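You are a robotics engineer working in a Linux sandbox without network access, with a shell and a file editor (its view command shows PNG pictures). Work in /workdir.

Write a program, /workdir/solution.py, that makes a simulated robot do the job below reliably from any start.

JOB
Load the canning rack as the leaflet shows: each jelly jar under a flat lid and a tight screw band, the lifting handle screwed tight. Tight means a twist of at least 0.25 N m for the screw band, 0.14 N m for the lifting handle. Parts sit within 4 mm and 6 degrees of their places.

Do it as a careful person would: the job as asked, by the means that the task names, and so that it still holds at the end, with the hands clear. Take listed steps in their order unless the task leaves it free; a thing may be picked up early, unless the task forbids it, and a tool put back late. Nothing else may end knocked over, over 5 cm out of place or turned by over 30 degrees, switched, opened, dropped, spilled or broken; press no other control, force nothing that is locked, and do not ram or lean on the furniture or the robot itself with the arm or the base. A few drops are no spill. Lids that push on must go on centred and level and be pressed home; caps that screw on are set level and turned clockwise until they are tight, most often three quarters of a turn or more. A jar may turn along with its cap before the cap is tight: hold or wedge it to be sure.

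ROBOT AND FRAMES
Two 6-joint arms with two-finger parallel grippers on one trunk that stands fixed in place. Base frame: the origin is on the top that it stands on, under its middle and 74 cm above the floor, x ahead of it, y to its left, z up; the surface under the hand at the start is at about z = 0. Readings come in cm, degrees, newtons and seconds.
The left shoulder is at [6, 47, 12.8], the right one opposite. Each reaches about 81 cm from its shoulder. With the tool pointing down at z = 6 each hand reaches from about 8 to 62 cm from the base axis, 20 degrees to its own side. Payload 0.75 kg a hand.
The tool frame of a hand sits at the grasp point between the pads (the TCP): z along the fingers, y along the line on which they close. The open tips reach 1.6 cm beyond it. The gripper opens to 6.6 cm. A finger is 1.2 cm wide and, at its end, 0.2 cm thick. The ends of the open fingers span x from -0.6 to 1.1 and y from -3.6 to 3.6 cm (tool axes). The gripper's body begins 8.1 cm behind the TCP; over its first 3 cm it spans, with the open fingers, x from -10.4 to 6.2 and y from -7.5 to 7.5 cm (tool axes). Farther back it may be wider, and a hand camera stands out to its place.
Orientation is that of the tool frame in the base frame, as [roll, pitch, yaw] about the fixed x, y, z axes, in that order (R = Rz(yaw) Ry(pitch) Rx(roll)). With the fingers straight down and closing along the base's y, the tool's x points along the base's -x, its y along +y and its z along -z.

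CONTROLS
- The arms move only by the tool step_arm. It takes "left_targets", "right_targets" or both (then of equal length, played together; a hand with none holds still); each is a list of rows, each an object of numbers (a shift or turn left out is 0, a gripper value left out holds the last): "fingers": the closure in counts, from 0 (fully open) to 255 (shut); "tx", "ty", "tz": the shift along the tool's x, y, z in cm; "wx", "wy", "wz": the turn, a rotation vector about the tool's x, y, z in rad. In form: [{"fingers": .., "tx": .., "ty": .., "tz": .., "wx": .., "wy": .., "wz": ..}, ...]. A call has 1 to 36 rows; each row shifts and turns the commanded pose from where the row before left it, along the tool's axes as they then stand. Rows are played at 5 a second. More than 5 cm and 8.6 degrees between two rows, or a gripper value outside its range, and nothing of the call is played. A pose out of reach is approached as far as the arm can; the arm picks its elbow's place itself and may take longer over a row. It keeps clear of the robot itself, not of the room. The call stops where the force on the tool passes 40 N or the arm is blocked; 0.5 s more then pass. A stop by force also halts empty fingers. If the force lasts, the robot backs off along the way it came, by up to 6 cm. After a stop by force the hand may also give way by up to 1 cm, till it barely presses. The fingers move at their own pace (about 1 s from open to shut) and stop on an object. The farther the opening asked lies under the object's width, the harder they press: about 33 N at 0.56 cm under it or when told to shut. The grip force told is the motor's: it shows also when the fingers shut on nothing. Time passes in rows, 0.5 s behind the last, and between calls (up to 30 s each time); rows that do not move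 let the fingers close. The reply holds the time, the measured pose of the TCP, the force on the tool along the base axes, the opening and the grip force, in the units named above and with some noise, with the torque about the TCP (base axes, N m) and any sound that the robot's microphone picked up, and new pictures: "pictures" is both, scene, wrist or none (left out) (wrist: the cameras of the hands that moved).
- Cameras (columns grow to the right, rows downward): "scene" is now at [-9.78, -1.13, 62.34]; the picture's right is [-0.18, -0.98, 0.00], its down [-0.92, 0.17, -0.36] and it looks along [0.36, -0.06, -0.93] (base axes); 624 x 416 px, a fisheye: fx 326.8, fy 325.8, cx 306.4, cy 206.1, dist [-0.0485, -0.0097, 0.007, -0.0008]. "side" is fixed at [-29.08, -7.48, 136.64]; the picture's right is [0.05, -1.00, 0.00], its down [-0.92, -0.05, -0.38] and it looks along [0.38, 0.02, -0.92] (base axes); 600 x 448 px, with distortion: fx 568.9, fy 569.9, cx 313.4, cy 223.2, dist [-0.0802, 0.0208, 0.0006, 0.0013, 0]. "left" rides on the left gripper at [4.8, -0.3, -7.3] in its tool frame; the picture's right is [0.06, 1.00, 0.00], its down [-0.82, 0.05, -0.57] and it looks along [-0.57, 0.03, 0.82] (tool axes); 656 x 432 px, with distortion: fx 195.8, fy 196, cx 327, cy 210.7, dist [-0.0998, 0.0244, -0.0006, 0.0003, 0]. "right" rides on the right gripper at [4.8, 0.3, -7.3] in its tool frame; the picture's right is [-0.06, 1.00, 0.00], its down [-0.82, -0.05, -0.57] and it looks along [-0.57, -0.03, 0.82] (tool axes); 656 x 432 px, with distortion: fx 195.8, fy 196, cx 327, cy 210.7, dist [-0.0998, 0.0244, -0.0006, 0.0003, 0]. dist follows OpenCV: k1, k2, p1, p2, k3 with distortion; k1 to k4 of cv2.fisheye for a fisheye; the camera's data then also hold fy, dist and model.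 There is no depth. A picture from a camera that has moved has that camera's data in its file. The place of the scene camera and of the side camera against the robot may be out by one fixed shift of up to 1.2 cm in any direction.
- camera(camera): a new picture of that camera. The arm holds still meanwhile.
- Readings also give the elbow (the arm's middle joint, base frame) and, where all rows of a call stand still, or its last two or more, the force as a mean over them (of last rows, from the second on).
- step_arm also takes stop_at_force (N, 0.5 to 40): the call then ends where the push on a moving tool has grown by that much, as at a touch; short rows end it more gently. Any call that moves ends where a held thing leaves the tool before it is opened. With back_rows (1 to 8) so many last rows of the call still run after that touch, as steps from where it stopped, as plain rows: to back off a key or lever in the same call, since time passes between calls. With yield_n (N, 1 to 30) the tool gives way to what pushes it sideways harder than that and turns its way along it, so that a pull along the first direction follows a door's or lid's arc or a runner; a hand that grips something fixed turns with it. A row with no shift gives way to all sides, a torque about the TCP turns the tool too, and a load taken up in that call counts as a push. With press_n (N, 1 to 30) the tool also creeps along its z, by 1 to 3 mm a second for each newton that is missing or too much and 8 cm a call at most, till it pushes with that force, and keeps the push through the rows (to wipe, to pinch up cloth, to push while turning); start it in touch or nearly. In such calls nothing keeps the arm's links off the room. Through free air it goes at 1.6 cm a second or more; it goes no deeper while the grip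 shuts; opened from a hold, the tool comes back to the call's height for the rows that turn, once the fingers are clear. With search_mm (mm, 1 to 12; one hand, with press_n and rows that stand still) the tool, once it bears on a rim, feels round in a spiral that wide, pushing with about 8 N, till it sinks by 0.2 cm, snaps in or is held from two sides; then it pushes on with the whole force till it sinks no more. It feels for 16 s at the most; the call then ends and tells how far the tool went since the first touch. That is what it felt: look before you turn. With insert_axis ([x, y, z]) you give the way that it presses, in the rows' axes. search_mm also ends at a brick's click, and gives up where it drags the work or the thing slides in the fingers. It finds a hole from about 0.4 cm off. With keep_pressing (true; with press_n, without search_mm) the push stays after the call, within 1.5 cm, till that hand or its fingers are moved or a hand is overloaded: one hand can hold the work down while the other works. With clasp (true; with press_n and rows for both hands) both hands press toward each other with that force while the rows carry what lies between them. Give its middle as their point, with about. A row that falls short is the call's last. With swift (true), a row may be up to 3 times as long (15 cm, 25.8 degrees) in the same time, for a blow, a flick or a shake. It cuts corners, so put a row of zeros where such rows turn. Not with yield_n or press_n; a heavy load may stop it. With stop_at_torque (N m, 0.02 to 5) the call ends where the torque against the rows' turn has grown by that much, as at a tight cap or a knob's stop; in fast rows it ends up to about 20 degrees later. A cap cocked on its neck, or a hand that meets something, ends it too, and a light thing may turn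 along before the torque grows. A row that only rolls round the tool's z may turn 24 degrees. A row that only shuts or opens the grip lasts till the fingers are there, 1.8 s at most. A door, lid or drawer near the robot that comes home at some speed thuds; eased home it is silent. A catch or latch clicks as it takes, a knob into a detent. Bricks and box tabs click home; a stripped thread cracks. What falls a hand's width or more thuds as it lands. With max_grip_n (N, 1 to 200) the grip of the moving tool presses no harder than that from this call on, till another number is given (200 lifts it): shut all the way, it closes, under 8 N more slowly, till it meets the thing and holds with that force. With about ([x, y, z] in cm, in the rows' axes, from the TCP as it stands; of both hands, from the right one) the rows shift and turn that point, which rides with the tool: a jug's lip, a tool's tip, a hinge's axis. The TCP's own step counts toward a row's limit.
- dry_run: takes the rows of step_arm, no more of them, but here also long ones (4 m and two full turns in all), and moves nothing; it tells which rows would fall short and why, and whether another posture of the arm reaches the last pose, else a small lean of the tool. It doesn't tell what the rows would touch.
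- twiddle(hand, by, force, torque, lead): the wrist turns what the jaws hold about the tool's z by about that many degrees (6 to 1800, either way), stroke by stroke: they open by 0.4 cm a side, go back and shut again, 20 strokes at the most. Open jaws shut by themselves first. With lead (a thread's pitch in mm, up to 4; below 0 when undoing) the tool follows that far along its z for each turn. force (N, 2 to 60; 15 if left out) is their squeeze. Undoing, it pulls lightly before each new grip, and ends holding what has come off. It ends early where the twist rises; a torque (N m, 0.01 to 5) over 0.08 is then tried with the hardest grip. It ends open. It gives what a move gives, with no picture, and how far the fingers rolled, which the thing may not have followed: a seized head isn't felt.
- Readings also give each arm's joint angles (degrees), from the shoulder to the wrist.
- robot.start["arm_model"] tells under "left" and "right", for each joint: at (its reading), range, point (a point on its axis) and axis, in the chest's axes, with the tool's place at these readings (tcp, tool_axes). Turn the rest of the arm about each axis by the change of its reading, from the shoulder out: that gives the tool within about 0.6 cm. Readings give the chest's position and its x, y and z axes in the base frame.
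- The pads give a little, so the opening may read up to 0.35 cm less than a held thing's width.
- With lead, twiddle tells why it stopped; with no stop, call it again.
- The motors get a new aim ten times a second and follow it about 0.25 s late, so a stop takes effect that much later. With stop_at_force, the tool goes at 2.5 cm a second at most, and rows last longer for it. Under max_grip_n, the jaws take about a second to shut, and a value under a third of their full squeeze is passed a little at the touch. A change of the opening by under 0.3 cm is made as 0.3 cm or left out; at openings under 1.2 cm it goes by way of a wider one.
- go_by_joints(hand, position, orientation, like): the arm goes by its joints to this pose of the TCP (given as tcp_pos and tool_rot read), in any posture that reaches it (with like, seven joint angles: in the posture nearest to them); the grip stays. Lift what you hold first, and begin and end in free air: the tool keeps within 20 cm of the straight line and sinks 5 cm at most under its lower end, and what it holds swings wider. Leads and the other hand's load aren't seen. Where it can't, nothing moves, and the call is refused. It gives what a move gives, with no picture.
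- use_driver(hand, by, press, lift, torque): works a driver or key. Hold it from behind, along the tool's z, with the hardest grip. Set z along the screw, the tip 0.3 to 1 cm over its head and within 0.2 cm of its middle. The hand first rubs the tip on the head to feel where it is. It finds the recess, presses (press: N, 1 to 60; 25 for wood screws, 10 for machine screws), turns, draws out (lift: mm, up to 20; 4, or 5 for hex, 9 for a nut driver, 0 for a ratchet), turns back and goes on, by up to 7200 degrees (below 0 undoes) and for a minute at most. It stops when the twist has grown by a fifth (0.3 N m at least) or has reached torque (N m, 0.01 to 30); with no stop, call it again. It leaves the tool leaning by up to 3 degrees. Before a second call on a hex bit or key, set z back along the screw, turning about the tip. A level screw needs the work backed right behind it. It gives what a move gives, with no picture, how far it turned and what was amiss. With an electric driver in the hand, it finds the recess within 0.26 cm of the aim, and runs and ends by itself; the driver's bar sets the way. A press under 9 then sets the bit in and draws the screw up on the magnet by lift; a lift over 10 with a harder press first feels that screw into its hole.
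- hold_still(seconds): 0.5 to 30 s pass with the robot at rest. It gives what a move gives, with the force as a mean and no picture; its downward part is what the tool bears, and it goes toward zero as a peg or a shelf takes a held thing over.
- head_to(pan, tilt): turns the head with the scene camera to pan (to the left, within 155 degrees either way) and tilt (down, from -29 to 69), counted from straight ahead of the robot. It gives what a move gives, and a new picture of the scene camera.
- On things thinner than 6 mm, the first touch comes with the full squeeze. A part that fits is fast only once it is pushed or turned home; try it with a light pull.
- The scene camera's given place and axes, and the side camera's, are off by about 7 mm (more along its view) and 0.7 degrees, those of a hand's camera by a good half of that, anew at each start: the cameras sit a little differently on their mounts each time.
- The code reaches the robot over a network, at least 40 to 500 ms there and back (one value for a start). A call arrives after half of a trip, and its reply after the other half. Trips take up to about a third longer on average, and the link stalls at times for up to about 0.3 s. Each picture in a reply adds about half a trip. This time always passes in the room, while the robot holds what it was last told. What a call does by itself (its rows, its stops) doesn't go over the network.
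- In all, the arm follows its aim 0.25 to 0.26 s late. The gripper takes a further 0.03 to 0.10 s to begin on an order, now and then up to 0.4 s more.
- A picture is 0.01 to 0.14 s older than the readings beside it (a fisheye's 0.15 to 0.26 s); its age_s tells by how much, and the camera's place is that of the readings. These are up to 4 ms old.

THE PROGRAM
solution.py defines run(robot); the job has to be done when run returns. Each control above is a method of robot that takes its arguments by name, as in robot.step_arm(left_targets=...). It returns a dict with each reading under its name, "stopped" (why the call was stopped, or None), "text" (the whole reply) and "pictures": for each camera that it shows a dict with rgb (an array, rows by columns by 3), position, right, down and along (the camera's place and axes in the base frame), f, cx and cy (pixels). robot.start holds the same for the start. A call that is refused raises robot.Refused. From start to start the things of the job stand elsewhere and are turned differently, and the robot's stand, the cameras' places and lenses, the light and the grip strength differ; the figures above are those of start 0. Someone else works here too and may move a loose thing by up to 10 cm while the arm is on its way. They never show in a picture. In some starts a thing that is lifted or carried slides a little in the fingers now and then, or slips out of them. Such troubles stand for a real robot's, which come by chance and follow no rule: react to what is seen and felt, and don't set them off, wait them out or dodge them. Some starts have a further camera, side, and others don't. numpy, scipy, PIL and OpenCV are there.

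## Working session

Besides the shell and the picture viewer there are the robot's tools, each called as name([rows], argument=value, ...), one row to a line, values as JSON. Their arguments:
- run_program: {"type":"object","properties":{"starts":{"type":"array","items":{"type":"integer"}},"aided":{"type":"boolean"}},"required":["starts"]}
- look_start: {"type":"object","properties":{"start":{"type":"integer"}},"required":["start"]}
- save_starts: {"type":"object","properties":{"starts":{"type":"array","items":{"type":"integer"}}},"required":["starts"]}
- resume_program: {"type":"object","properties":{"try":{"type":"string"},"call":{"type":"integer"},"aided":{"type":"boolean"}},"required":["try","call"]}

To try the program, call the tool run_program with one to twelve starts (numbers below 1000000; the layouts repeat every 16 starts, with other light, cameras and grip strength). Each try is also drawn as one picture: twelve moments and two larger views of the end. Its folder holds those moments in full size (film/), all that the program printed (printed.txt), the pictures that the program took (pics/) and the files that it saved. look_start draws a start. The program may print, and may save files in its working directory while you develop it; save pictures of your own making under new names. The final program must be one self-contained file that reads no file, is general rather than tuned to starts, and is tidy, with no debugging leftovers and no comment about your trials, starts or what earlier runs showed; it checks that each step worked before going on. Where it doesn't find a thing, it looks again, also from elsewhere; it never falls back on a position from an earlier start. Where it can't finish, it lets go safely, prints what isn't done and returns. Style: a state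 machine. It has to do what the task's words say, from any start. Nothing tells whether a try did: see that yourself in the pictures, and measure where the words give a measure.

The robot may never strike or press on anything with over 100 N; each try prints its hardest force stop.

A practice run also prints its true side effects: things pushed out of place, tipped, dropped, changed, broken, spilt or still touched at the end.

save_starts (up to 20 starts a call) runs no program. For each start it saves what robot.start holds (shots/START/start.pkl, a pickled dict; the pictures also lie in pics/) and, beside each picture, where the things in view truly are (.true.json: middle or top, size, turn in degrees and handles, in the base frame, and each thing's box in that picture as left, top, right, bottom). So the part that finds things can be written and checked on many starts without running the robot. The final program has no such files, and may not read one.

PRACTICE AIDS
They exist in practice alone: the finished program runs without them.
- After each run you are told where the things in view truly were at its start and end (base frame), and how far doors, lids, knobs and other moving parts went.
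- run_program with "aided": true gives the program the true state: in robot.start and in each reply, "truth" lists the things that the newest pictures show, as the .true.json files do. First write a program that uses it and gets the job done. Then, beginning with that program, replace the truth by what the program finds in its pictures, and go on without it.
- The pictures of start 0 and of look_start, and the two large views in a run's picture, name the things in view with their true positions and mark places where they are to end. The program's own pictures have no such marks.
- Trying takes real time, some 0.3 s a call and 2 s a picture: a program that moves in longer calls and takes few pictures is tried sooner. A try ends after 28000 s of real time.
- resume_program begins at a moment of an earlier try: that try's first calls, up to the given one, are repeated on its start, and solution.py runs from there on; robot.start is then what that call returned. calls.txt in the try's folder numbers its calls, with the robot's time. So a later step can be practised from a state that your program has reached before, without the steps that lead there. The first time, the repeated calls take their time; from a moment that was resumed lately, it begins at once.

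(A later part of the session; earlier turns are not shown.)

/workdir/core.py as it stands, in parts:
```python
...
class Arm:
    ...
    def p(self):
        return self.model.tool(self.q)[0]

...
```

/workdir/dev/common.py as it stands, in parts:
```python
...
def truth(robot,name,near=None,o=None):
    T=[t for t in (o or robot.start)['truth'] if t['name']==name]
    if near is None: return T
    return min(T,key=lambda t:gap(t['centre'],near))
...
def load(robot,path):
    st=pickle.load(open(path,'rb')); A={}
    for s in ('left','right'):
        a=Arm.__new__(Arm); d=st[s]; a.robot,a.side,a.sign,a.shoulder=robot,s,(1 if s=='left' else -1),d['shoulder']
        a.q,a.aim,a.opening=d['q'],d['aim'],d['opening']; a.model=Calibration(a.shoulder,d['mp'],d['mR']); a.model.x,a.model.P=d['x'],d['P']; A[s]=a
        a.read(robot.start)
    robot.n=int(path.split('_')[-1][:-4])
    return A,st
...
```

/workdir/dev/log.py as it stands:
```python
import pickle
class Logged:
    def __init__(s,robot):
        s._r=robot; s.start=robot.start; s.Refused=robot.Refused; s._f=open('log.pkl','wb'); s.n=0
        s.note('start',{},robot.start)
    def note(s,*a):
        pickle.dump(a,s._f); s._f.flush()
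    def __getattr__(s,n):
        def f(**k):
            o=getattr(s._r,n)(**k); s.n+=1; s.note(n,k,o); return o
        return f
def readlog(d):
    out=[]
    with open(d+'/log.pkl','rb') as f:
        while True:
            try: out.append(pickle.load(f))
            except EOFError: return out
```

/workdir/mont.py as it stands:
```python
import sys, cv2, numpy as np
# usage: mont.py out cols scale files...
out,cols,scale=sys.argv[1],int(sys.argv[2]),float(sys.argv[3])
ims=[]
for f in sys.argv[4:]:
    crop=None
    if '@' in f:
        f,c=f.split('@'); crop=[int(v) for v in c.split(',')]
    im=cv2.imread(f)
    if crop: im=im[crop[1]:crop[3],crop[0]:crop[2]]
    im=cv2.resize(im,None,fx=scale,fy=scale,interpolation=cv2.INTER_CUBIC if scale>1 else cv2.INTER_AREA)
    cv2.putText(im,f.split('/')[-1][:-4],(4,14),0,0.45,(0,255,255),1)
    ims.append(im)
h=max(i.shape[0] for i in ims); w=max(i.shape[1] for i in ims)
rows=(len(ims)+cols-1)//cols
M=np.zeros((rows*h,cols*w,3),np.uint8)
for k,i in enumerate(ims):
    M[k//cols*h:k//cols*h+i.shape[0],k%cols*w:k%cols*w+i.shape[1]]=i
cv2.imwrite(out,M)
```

save_starts(starts=[100,101,102,103,104,105,106,107,108,109,110,111,112,113,114,115,116,117,118,119])

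```text
shots/100: start.pkl, pics/000_scene.true.json, pics/000_right.true.json, pics/000_left.true.json, pics/000_side.true.json
shots/101: start.pkl, pics/000_scene.true.json, pics/000_right.true.json, pics/000_left.true.json, pics/000_side.true.json
shots/102: start.pkl, pics/000_scene.true.json, pics/000_right.true.json, pics/000_left.true.json, pics/000_side.true.json
shots/103: start.pkl, pics/000_scene.true.json, pics/000_right.true.json, pics/000_left.true.json, pics/000_side.true.json
shots/104: start.pkl, pics/000_scene.true.json, pics/000_right.true.json, pics/000_left.true.json, pics/000_side.true.json
shots/105: start.pkl, pics/000_scene.true.json, pics/000_right.true.json, pics/000_left.true.json, pics/000_side.true.json
shots/106: start.pkl, pics/000_scene.true.json, pics/000_right.true.json, pics/000_left.true.json, pics/000_side.true.json
shots/107: start.pkl, pics/000_scene.true.json, pics/000_right.true.json, pics/000_left.true.json, pics/000_side.true.json
shots/108: start.pkl, pics/000_scene.true.json, pics/000_right.true.json, pics/000_left.true.json, pics/000_side.true.json
shots/109: start.pkl, pics/000_scene.true.json, pics/000_right.true.json, pics/000_left.true.json, pics/000_side.true.json
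shots/110: start.pkl, pics/000_scene.true.json, pics/000_right.true.json, pics/000_left.true.json, pics/000_side.true.json
shots/111: start.pkl, pics/000_scene.true.json, pics/000_right.true.json, pics/000_left.true.json, pics/000_side.true.json
shots/112: start.pkl, pics/000_scene.true.json, pics/000_right.true.json, pics/000_left.true.json, pics/000_side.true.json
shots/113: start.pkl, pics/000_scene.true.json, pics/000_right.true.json, pics/000_left.true.json, pics/000_side.true.json
shots/114: start.pkl, pics/000_scene.true.json, pics/000_right.true.json, pics/000_left.true.json, pics/000_side.true.json
shots/115: start.pkl, pics/000_scene.true.json, pics/000_right.true.json, pics/000_left.true.json, pics/000_side.true.json
shots/116: start.pkl, pics/000_scene.true.json, pics/000_right.true.json, pics/000_left.true.json, pics/000_side.true.json
shots/117: start.pkl, pics/000_scene.true.json, pics/000_right.true.json, pics/000_left.true.json, pics/000_side.true.json
shots/118: start.pkl, pics/000_scene.true.json, pics/000_right.true.json, pics/000_left.true.json, pics/000_side.true.json
shots/119: start.pkl, pics/000_scene.true.json, pics/000_right.true.json, pics/000_left.true.json, pics/000_side.true.json
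```

```bash
cd /workdir && python3 mont.py pics/a.png 5 0.62 $(for s in $(seq 100 119); do echo shots/$s/pics/000_scene.png; done); python3 - <<'E'
import pickle,numpy as np
for s in range(16):
    T=pickle.load(open(f'/workdir/shots/{s}/truth.pkl','rb'))
    P=[(t['name'].split()[-1],np.array(t['centre'][:2])) for t in T if t['name'].split()[-1] in('jar','band','lid','handle')]
    d=lambda p,c:np.linalg.norm(p-c)
    nb=min((min(d(p,[6,47]),d(p,[6,-47])),n,tuple(p)) for n,p in P); fb=max((min(d(p,[6,47]),d(p,[6,-47])),n) for n,p in P); pl=min((d(p,[-3,0]),n) for n,p in P)
    J=[p for n,p in P if n=='jar']; mj=min((d(j,p),n) for j in J for n,p in P if p is not j)
    print(s,'near base %.1f %s'%nb[:2],np.array(nb[2]),'far %.1f %s'%fb,'pole %.1f %s'%pl,'jar gap %.1f %s'%mj,'x',min(p[0] for n,p in P),max(p[0] for n,p in P),'y',min(p[1] for n,p in P),max(p[1] for n,p in P))
E
```

```text
0 near base 14.3 band [ 20.3 -47.8] far 43.6 band pole 15.9 handle jar gap 11.3 jar x 0.4 40.0 y -47.8 41.8
1 near base 21.0 jar [21.7 33. ] far 51.7 band pole 17.6 band jar gap 8.1 handle x 2.7 44.0 y -30.0 45.4
2 near base 15.0 jar [10.3 32.6] far 47.6 handle pole 11.7 jar jar gap 15.6 jar x 3.3 43.3 y -57.9 32.6
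3 near base 16.2 jar [19.4 37.9] far 46.3 band pole 13.6 band jar gap 9.0 handle x 10.6 43.1 y -39.5 37.9
4 near base 14.6 band [ 19.8 -42.2] far 49.2 jar pole 20.9 jar jar gap 13.1 jar x 12.0 47.7 y -58.0 31.5
5 near base 13.4 jar [19.4 46.4] far 51.3 band pole 14.2 band jar gap 8.4 handle x -1.4 45.8 y -34.4 50.7
6 near base 16.4 jar [16.6 34.5] far 51.8 band pole 13.6 band jar gap 10.5 handle x 7.2 46.4 y -32.7 49.3
7 near base 19.0 band [  6. -28.] far 51.0 jar pole 14.0 band jar gap 10.3 handle x 4.6 51.4 y -43.2 42.3
8 near base 15.0 jar [20.  52.3] far 46.6 lid pole 26.4 band jar gap 10.3 jar x 13.6 42.5 y -39.8 52.3
9 near base 16.8 jar [19.9 56.4] far 48.8 lid pole 18.8 band jar gap 12.0 jar x 11.8 44.3 y -32.3 56.4
10 near base 21.8 jar [24.  59.3] far 47.5 lid pole 15.7 jar jar gap 8.3 handle x 4.7 38.1 y -31.0 59.3
11 near base 14.6 band [ 13.7 -34.6] far 45.5 jar pole 18.4 handle jar gap 14.1 jar x 9.1 41.6 y -45.4 38.9
12 near base 16.6 lid [ 22.4 -44.5] far 45.0 jar pole 14.7 band jar gap 9.0 band x -0.3 41.4 y -52.5 29.9
13 near base 16.8 band [  2.7 -30.5] far 45.3 jar pole 14.4 jar jar gap 11.7 handle x 2.7 39.1 y -45.7 37.5
14 near base 13.5 band [ 19.5 -46.1] far 47.4 lid pole 18.5 band jar gap 13.3 jar x 3.1 43.9 y -50.4 41.9
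15 near base 17.4 band [ 21.3 -38.8] far 48.7 band pole 13.8 jar jar gap 10.2 jar x 6.9 39.8 y -38.8 34.1
```

View /workdir/pics/a.png

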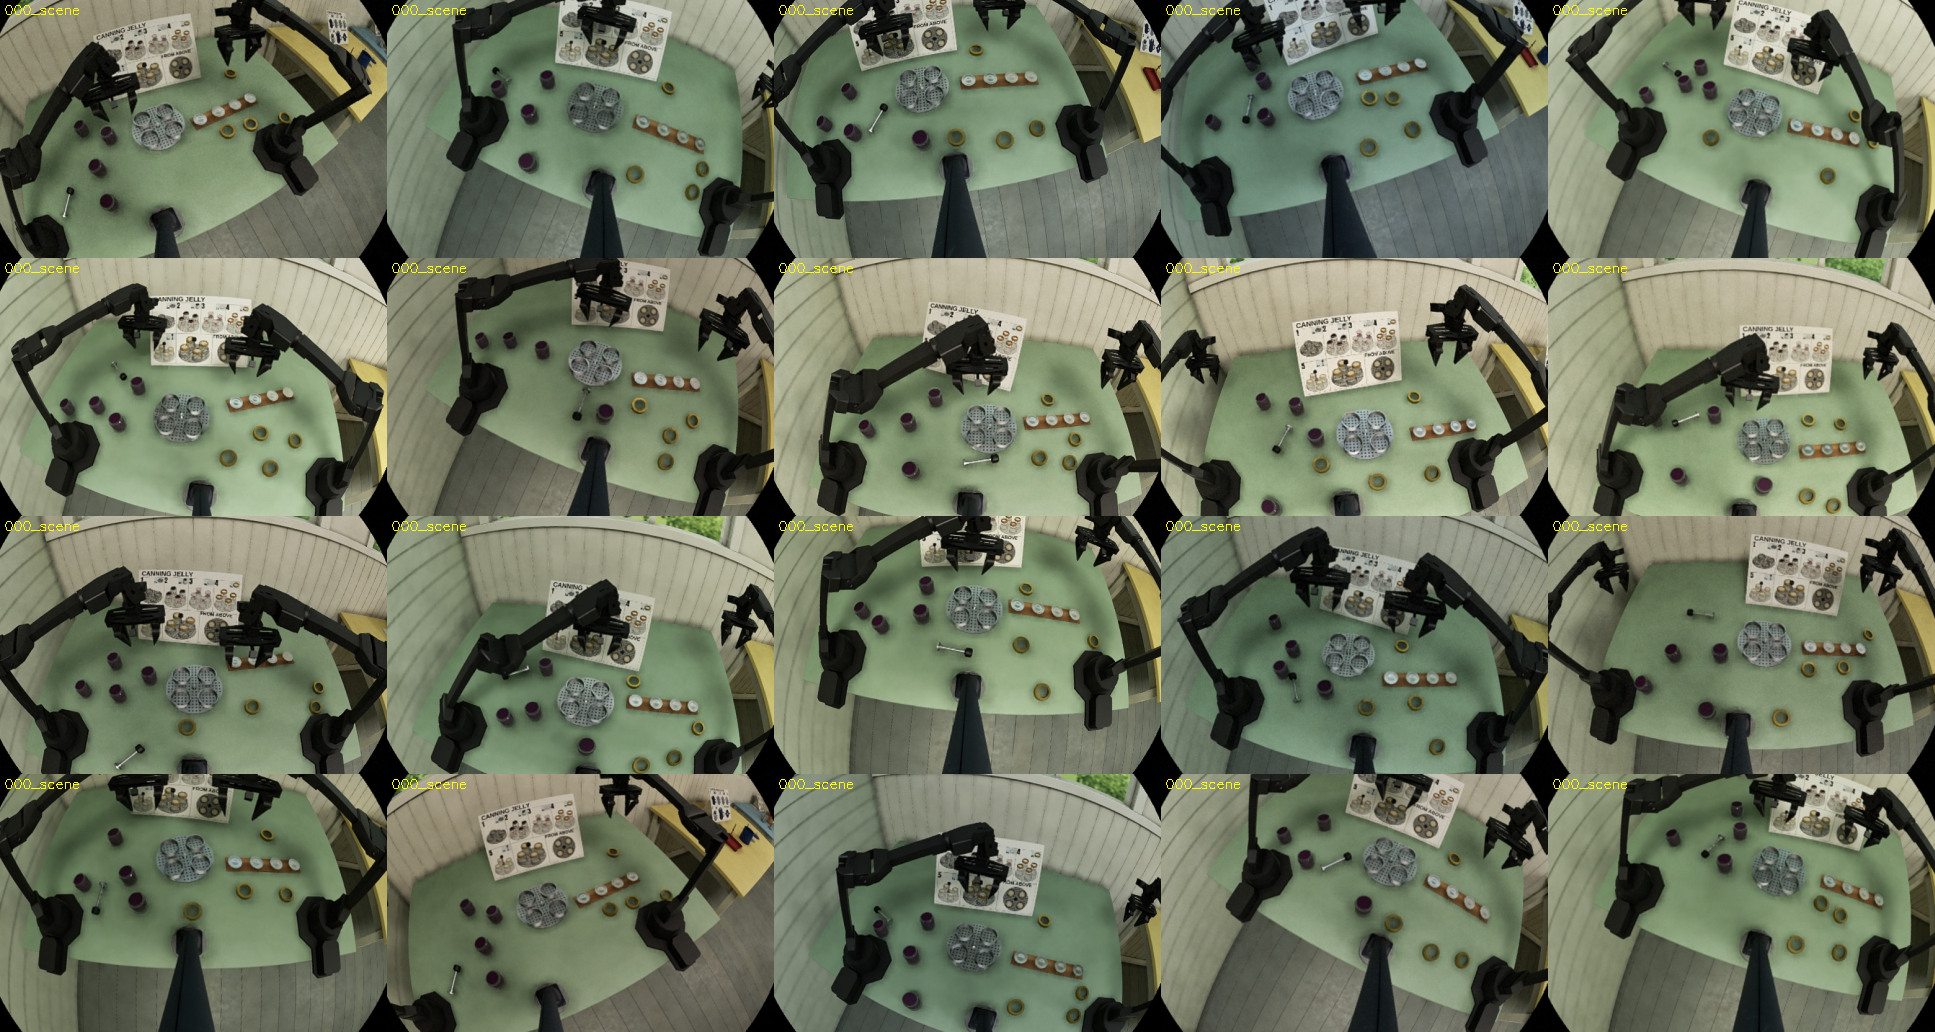

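```bash
cd /workdir; ls; ls src dev runs; cat build.sh
```

```text
__pycache__
build.sh
core.py
dev
mont.py
pics
runs
shots
solution.py
src
start0
tools_overview.py
dev:
an1.py
an2.py
an3.py
an4.py
an5.py
an6.py
an7.py
an8.py
an9.py
armx.py
cal1.pkl
cal2.pkl
carve.py
common.py
kin.py
log.py
twohand.py
views.py
vis0.py
x0.py
x1.py
x2.py
x3.py
x4.py

runs:
002_start1
003_start0
004_start0
004_start14
004_start7
005_start14
006_start0
007_start0
008_start0
009_start0
010_start0
011_start0
012_start0
013_start0

src:
a_geometry.py
b_calib.py
d_arm.py
#!/bin/bash
# ./build.sh            -> final solution.py ;  ./build.sh dev/x.py ... -> with dev harness appended
cd /workdir
cat src/*.py > core.py
if [ $# -gt 0 ]; then cat core.py dev/log.py "$@" > solution.py; else cp core.py solution.py; fi
python3 -m py_compile solution.py && wc -l solution.py
```

```bash
cd /workdir; cat src/a_geometry.py src/b_calib.py
```

```text
"""Loads a canning rack: four jars, four flat lids, four screw bands, then the lifting handle.

Lengths are in cm, angles in radians unless marked with DEG. The holes of the rack serve as a
calibration target, so that each arm learns where its hand truly is; every grasp and every
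placement is then aimed with the hand camera.
"""
import cv2
import numpy as np
from scipy import ndimage
from scipy.optimize import least_squares
from scipy.spatial import cKDTree
from scipy.spatial.transform import Rotation

DEG = np.pi / 180
UP = np.array([0.0, 0.0, 1.0])

# The arms
UPPER_ARM, UPPER_BEND, FOREARM, HAND = np.hypot(30, 6), np.arctan2(6, 30), 30.0, 19.98
JOINT_LOW = np.array([-165, -95, 19, -160, 8, -168]) * DEG
JOINT_HIGH = np.array([165, 66, 172, 160, 121, 168]) * DEG
JOINT_PLAY = np.array([0.10, 0.80, 0.42, 0.18, 0.32, 0.10]) * DEG
FULL_OPENING, TIP, PAD_X = 6.6, 1.6, 0.27

# The things
HOLE_PITCH, PLATE_R, PLATE_Z = 1.2, 10.1, 0.7
CUP_OFFSET, CUP_R, CUP_Z = 4.6, 3.24, 2.85
STUD_Z = 3.4
JAR_R, JAR_H = 2.8, 6.6
LID_R = 2.5
BAND_R, BAND_H = 2.85, 1.5


def rot_x(a):
    c, s = np.cos(a), np.sin(a)
    return np.array([[1, 0, 0], [0, c, -s], [0, s, c]])


def rot_y(a):
    c, s = np.cos(a), np.sin(a)
    return np.array([[c, 0, s], [0, 1, 0], [-s, 0, c]])


def rot_z(a):
    c, s = np.cos(a), np.sin(a)
    return np.array([[c, -s, 0], [s, c, 0], [0, 0, 1]])


def from_vector(v):
    return cv2.Rodrigues(np.asarray(v, float))[0]


def to_vector(R):
    return Rotation.from_matrix(R).as_rotvec()


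def unit(v):
    return v / np.linalg.norm(v, axis=-1, keepdims=True)


def wrap(a, period=2 * np.pi):
    return (a + period / 2) % period - period / 2


def at_height(p, z):
    return np.array([p[0], p[1], z], float)


def gap(a, b):
    """Distance between two points as seen from above."""
    return float(np.hypot(a[0] - b[0], a[1] - b[1]))


def lean(axis):
    """Angle between a direction and the vertical."""
    return float(np.arccos(np.clip(axis[2], -1, 1)))


def turn_onto(a, b):
    """The smallest rotation that takes direction a to direction b."""
    normal = np.cross(a, b)
    return from_vector(normal / (np.linalg.norm(normal) + 1e-12) * np.arctan2(np.linalg.norm(normal), a @ b))


def facing(heading, pitch=0.0):
    """Fingers down, the hand camera looking towards heading; a pitch below 0 points them ahead."""
    return rot_z(heading) @ rot_y(pitch) @ np.diag([-1.0, 1.0, -1.0])


def forward(q, longer=(0.0, 0.0)):
    """Tool pose for joint angles q, measured from the shoulder."""
    waist = rot_z(q[0])
    forearm = waist @ rot_y(q[1] + q[2])
    R = forearm @ rot_z(q[3]) @ rot_y(q[4]) @ rot_z(q[5])
    elbow = (waist @ rot_y(q[1] + UPPER_BEND))[:, 2] * (UPPER_ARM + longer[0])
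    return elbow + forearm[:, 2] * (FOREARM + longer[1]) + R[:, 2] * HAND, R


def inverse(p, R, longer=(0.0, 0.0)):
    """Joint angles for a tool pose measured from the shoulder; beyond reach the arm is stretched."""
    upper, fore = UPPER_ARM + longer[0], FOREARM + longer[1]
    wrist = p - R[:, 2] * HAND
    bend = np.arccos(np.clip((wrist @ wrist - upper ** 2 - fore ** 2) / (2 * upper * fore), -1, 1))
    rise = np.arctan2(np.hypot(*wrist[:2]), wrist[2]) - np.arctan2(fore * np.sin(bend), upper + fore * np.cos(bend))
    waist = np.arctan2(wrist[1], wrist[0])
    M = (rot_z(waist) @ rot_y(rise + bend)).T @ R
    return np.array([waist, rise - UPPER_BEND, bend + UPPER_BEND, np.arctan2(M[1, 2], M[0, 2]),
                     np.arccos(np.clip(M[2, 2], -1, 1)), np.arctan2(M[2, 1], -M[2, 0])])


class View:
    """A picture with its lens and the pose of its camera."""

    def __init__(self, picture):
        self.rgb = picture["rgb"].astype(np.float32)
        self.K = np.array([[picture["f"], 0, picture["cx"]],
                           [0, picture.get("fy", picture["f"]), picture["cy"]], [0, 0, 1.0]])
        self.fisheye = picture.get("model") == "fisheye"
        self.dist = np.array(picture.get("dist", np.zeros(5)), float)
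        self.p = np.array(picture["position"], float)
        u, _, vt = np.linalg.svd(np.array([picture["right"], picture["down"], picture["along"]], float).T)
        self.R = u @ vt
        self.blind = np.zeros(self.rgb.shape[:2], np.float32)

    def pixels(self, local):
        z = np.maximum(local[..., 2], 1e-2)
        x, y, k = local[..., 0] / z, local[..., 1] / z, self.dist
        r2 = x * x + y * y
        if self.fisheye:
            r = np.sqrt(r2) + 1e-12
            t = np.arctan(r)
            scale = t * (1 + t ** 2 * (k[0] + t ** 2 * (k[1] + t ** 2 * (k[2] + t ** 2 * k[3])))) / r
            u, v = x * scale, y * scale
        else:
            r2 = np.minimum(r2, 9.0)
            scale = 1 + r2 * (k[0] + r2 * (k[1] + r2 * k[4]))
            u = x * scale + 2 * k[2] * x * y + k[3] * (r2 + 2 * x * x)
            v = y * scale + k[2] * (r2 + 2 * y * y) + 2 * k[3] * x * y
        return np.stack([self.K[0, 0] * u + self.K[0, 2], self.K[1, 1] * v + self.K[1, 2]], -1)

    def project(self, points):
        return self.pixels((np.asarray(points, float) - self.p) @ self.R)

    @staticmethod
    def sample(image, uv, outside=0):
        uv = np.clip(uv, -1e4, 1e4).astype(np.float32)
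        grid = uv if uv.ndim == 3 else uv[None]
        values = cv2.remap(image, grid[..., 0], grid[..., 1], cv2.INTER_LINEAR,
                           borderMode=cv2.BORDER_CONSTANT, borderValue=outside)
        return values if uv.ndim == 3 else values[0]

    def sees(self, uv):
        return self.sample(self.blind, uv, outside=1) < 0.05


class Plan:
    """A view redrawn from above on the level plane through centre."""

    def __init__(self, view, centre, half, step):
        half = np.broadcast_to(half, 2)
        self.view, self.step, self.z = view, step, centre[2]
        self.origin = np.array(centre[:2]) - half
        x, y = np.meshgrid(*(self.origin[k] + np.arange(0, 2 * half[k], step) for k in (0, 1)), indexing="ij")
        self.xy = np.stack([x, y], -1)
        self.uv = view.project(np.dstack([x, y, np.full_like(x, self.z)]))
        self.seen = view.sees(self.uv)

    def draw(self, image):
        return self.view.sample(image, self.uv)

    def point(self, index):
        return at_height(self.origin + np.asarray(index) * self.step, self.z)


# ---------------------------------------------------------------- calibration

def strongest_edges(view, image, uv, normals, reach, signed=True):
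    """Offsets along the normals, and strengths, of the steepest rise of image near each pixel."""
    steps = np.arange(-reach - 1, reach + 1.01, 0.5)
    lines = uv[:, None] + normals[:, None] * steps[:, None]
    profile = view.sample(image, lines)
    slope = ndimage.gaussian_filter1d(profile, 1.4, axis=1, order=1, mode="nearest") * 2
    if not signed:
        slope = np.linalg.norm(slope.reshape(len(uv), len(steps), -1), axis=2)
    rows = np.arange(len(uv))
    k = np.argmax(slope[:, 2:-2], axis=1) + 2
    before, peak, after = slope[rows, k - 1], slope[rows, k], slope[rows, k + 1]
    offset = steps[k] + 0.25 * (before - after) / np.minimum(before - 2 * peak + after, -1e-6)
    clear = view.sees(lines)
    valid = (peak >= before) & (peak >= after) & clear[rows, k - 2] & clear[rows, k + 2]
    return np.where(valid, offset, 0.0), np.where(valid, peak, 0.0)


def finger_edges(opening):
    """Points on the outline of the finger tips in the tool frame, and their directions."""
    points, directions = [], []
    for sign in (-1, 1):
        y = sign * (opening / 2 + 0.09)
        near, far = np.array([0.8, y, TIP]), np.array([-0.27, y, TIP + 0.02])
        outer, inner = np.array([0.2, 0.43 * sign, -1]), np.array([-0.31, 0.075 * sign, -1])
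        for start, way, span, order in ((near, outer, (0.5, 2.2), -1), (near, far - near, (0.25, 0.75), 1),
                                        (far, inner, (0.5, 2.4), 1)):
            for t in np.linspace(*span, 10):
                points.append(start + way * t)
                directions.append(way * order * sign)
    return np.array(points), np.array(directions)


def finger_solids(opening):
    """Corners of two convex pieces per finger that enclose it, in the tool frame."""
    pieces = (((-0.4, 0.95, 0.0, 0.3, 1.65), (-1.5, 1.7, 0.2, 2.2, -2.5), (-2.2, 1.0, 0.4, 2.5, -5.5)),
              ((-1.5, 1.8, 1.2, 4.5, -2.0), (-2.4, 1.9, 0.4, 5.5, -6.0)))
    return [np.array([[x, sign * (opening / 2 + y), z] for x0, x1, y0, y1, z in piece
                      for x in (x0, x1) for y in (y0, y1)]) for sign in (-1, 1) for piece in pieces]


def dark_spots(view, centre):
    """Places of the small dark spots on the plane of the rack's plate."""
    step = 0.06
    plan = Plan(view, at_height(centre, PLATE_Z), PLATE_R + 3, step)
    grey = plan.draw(view.rgb.mean(axis=2))
    core = cv2.GaussianBlur(grey, (0, 0), 0.1 / step)
    around = np.array([np.roll(core, np.round(0.45 / step * np.array([np.cos(a), np.sin(a)])).astype(int), (0, 1))
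                       for a in np.arange(12) * np.pi / 6])
    depth = around.mean(axis=0) - core
    response = cv2.GaussianBlur(grey, (0, 0), 0.3 / step) - cv2.GaussianBlur(grey, (0, 0), 0.13 / step)
    peaks = ((response == ndimage.maximum_filter(response, 9)) & (around.min(axis=0) - core > 0.55 * depth)
             & (depth > np.maximum(0.14 * core, 5)) & ndimage.binary_erosion(plan.seen, iterations=4))
    i, j = np.nonzero(peaks)
    shift = [0.5 * (a - b) / np.minimum(a - 2 * response[i, j] + b, -1e-6)
             for a, b in ((response[i - 1, j], response[i + 1, j]), (response[i, j - 1], response[i, j + 1]))]
    return plan.origin + np.c_[i + shift[0], j + shift[1]] * step


def grow_lattice(spots):
    """The spots that form a square lattice, their lattice indices and its turn."""
    tree = cKDTree(spots)
    pairs = tree.query_pairs(HOLE_PITCH * 1.2, output_type="ndarray")
    links = spots[pairs[:, 1]] - spots[pairs[:, 0]]
    links = links[np.linalg.norm(links, axis=1) > HOLE_PITCH * 0.8]
    turn = np.angle(np.exp(4j * np.arctan2(links[:, 1], links[:, 0])).sum()) / 4
    crowd = np.array([len(near) for near in tree.query_ball_point(spots, HOLE_PITCH * 1.7)])
    affine = np.c_[spots, np.ones(len(spots))]
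    best, best_index = np.zeros(len(spots), bool), spots
    for seed in np.argsort(-crowd)[:6]:
        grid = (spots - spots[seed]) @ rot_z(turn)[:2, :2] / HOLE_PITCH
        distance = np.linalg.norm(grid, axis=1)
        for radius in (1.7, 2.5, 3.5, 5, 7, 10, 14, 25, 25):
            index = np.round(grid)
            fits = (distance < radius) & (np.linalg.norm(grid - index, axis=1) < 0.25)
            if fits.sum() < 4:
                break
            H = cv2.findHomography(spots[fits], index[fits])[0] if fits.sum() >= 14 and radius > 3 else None
            if H is not None:
                grid = cv2.perspectiveTransform(spots[None], H)[0]
            else:
                grid = affine @ np.linalg.lstsq(affine[fits], index[fits], rcond=None)[0]
        fits = np.linalg.norm(grid - np.round(grid), axis=1) < 0.12
        if fits.sum() > best.sum():
            best, best_index = fits, np.round(grid)
    return spots[best], best_index[best], turn


def sight_rack(view, centre, turn):
    """Pose of the camera in the rack's frame with its covariance, from the holes; None if unsure."""
    spots = dark_spots(view, centre)
    if len(spots) < 18:
        return None
    spots, index, found = grow_lattice(spots)
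    if len(spots) < 18:
        return None
    quarters = np.round((turn - found) / (np.pi / 2))
    found += quarters * np.pi / 2
    index = np.round(index @ rot_z(quarters * np.pi / 2)[:2, :2])
    expected = np.median(index - (spots - centre[:2]) @ rot_z(found)[:2, :2] / HOLE_PITCH, axis=0)
    choices = []
    for shift in np.ndindex(9, 9):
        middle = np.floor(expected) + np.array(shift) - 3.5
        radius = np.linalg.norm(index - middle, axis=1)
        in_cup_wall = np.abs(np.linalg.norm(np.abs(index - middle) * HOLE_PITCH - CUP_OFFSET, axis=1) - CUP_R) < 0.2
        misfits = np.sum((radius > 7.9) | (radius < 1) | in_cup_wall)
        choices.append((misfits + 0.8 * np.linalg.norm(middle - expected), misfits, tuple(middle)))
    choices.sort()
    if choices[0][1] > 2 or choices[1][0] - choices[0][0] < 0.6:
        return None
    holes = np.c_[(index - choices[0][2]) * HOLE_PITCH, np.full(len(index), PLATE_Z)]
    uv = view.project(np.c_[spots, holes[:, 2]])
    p, R = rot_z(-found) @ (view.p - at_height(centre, 0)), rot_z(-found) @ view.R

    def misses(x):
        return (view.pixels((holes - p - x[:3]) @ from_vector(x[3:]) @ R) - uv).ravel()

    fit = least_squares(misses, np.zeros(6), loss="soft_l1", f_scale=0.3)
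    fit = least_squares(misses, fit.x, loss="cauchy", f_scale=0.15)
    if np.median(np.abs(fit.fun)) > 0.3:
        return None
    return p + fit.x[:3], from_vector(fit.x[3:]) @ R, 0.15 ** 2 * np.linalg.inv(fit.jac.T @ fit.jac + 1e-6 * np.eye(6))


class Calibration:
    """How one arm, its camera and the rack truly stand, kept up by a Kalman filter."""

    JOINTS, LONGER, BASE, BASE_TILT = slice(0, 6), slice(6, 8), slice(8, 11), slice(11, 13)
    MOUNT, MOUNT_TURN, RACK = slice(13, 16), slice(16, 19), slice(19, 22)
    SPREAD = np.r_[np.array([1.2, 0.6, 0.6, 2.5, 2.5, 3.5]) * DEG, 0.1, 0.1, 0.4, 0.2, 0.15, 0.2 * DEG, 0.2 * DEG,
                   0.4, 0.4, 0.4, np.full(3, 0.3 * DEG), 1.0, 1.0, 1.0]

    def __init__(self, shoulder, mount_p, mount_R):
        self.shoulder, self.mount_p, self.mount_R = shoulder, mount_p, mount_R
        self.x = np.zeros(len(self.SPREAD))
        self.P = np.diag(self.SPREAD ** 2)

    def tool(self, q, x=None):
        x = self.x if x is None else x
        p, R = forward(q + x[self.JOINTS], x[self.LONGER])
        tilt = from_vector(np.r_[x[self.BASE_TILT], 0])
        return self.shoulder + x[self.BASE] + tilt @ p, tilt @ R

    def joints(self, p, R):
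        tilt = from_vector(np.r_[self.x[self.BASE_TILT], 0])
        q = inverse(tilt.T @ (p - self.shoulder - self.x[self.BASE]), tilt.T @ R, self.x[self.LONGER])
        return q - self.x[self.JOINTS]

    def mount(self, x=None):
        x = self.x if x is None else x
        return self.mount_p + x[self.MOUNT], from_vector(x[self.MOUNT_TURN]) @ self.mount_R

    def camera(self, q, x=None):
        (p, R), (mount_p, mount_R) = self.tool(q, x), self.mount(x)
        return p + R @ mount_p, R @ mount_R

    def on_rack(self, point):
        x, y, turn = self.x[self.RACK]
        return np.array([x, y, 0]) + rot_z(turn) @ point

    def loosen_rack(self, distance, angle):
        self.P[self.RACK, self.RACK] += np.diag([distance ** 2, distance ** 2, angle ** 2])

    def estimate(self, misses, noise):
        """The state and covariance that explain a measurement, and how surprising it was."""
        x = self.x
        for _ in range(3):
            r = misses(x)
            H = np.array([(misses(x + step) - r) / 1e-5 for step in np.eye(len(x)) * 1e-5]).T
            innovation, S = H @ (x - self.x) - r, H @ self.P @ H.T + noise
            gain = np.linalg.solve(S, H @ self.P).T
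            x = self.x + gain @ innovation
        P = self.P - gain @ S @ gain.T
        return x, (P + P.T) / 2, innovation @ np.linalg.solve(S, innovation)

    def add_rack(self, q, sighting):
        seen_p, seen_R, noise = sighting

        def misses(x):
            p, R = self.camera(q, x)
            back = rot_z(-x[self.RACK][2])
            return np.r_[back @ (p - at_height(x[self.RACK], 0)) - seen_p, to_vector(back @ R @ seen_R.T)]

        noise = noise + np.diag(np.r_[np.full(3, 0.04), np.full(3, 0.08 * DEG)] ** 2)
        x, P, surprise = self.estimate(misses, noise)
        if surprise > 25:
            self.loosen_rack(2.0, 10 * DEG)
            x, P, surprise = self.estimate(misses, noise)
        if surprise < 60:
            self.x, self.P = x, P
        return surprise < 60

    def add_fingers(self, views, opening):
        """Finds the camera's mount from the outline of the open fingers."""
        view = views[0]
        bright = np.max([v.rgb[..., 1] for v in views], axis=0)
        image = np.minimum(bright, np.percentile(bright, 60))
        points, directions = finger_edges(opening)

        def outline(x):
            p, R = self.mount(x)
            return view.pixels((points - p) @ R), view.pixels((points + 0.01 * directions - p) @ R)

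        uv, ahead = outline(self.x)
        normals = unit(ahead - uv) @ np.array([[0, 1], [-1, 0]])
        smooth = cv2.GaussianBlur(image, (0, 0), 1.5)
        trials = np.stack(np.meshgrid(*[np.arange(-1.2, 1.21, 0.1)] * 3), -1).reshape(-1, 1, 3)
        p, R = self.mount()
        moved = view.pixels((points - p - trials) @ R)
        contrast = view.sample(smooth, moved + 2 * normals) - view.sample(smooth, moved - 2 * normals)
        x = self.x.copy()
        x[self.MOUNT] += trials[np.argmax(contrast.sum(axis=1)), 0]
        for reach in (3, 2):
            uv = outline(x)[0]
            offset, strength = strongest_edges(view, image, uv, normals, reach)
            good, target = strength > 0.3 * np.median(strength), uv + normals * offset[:, None]
            if good.sum() < 40:
                return False
            x, P, _ = self.estimate(lambda x: ((outline(x)[0] - target) * normals).sum(axis=1)[good],
                                    0.4 ** 2 * np.eye(good.sum()))
        if np.median(np.abs(offset[good])) > 0.5:
            return False
        self.x, self.P = x, P
        return True
```

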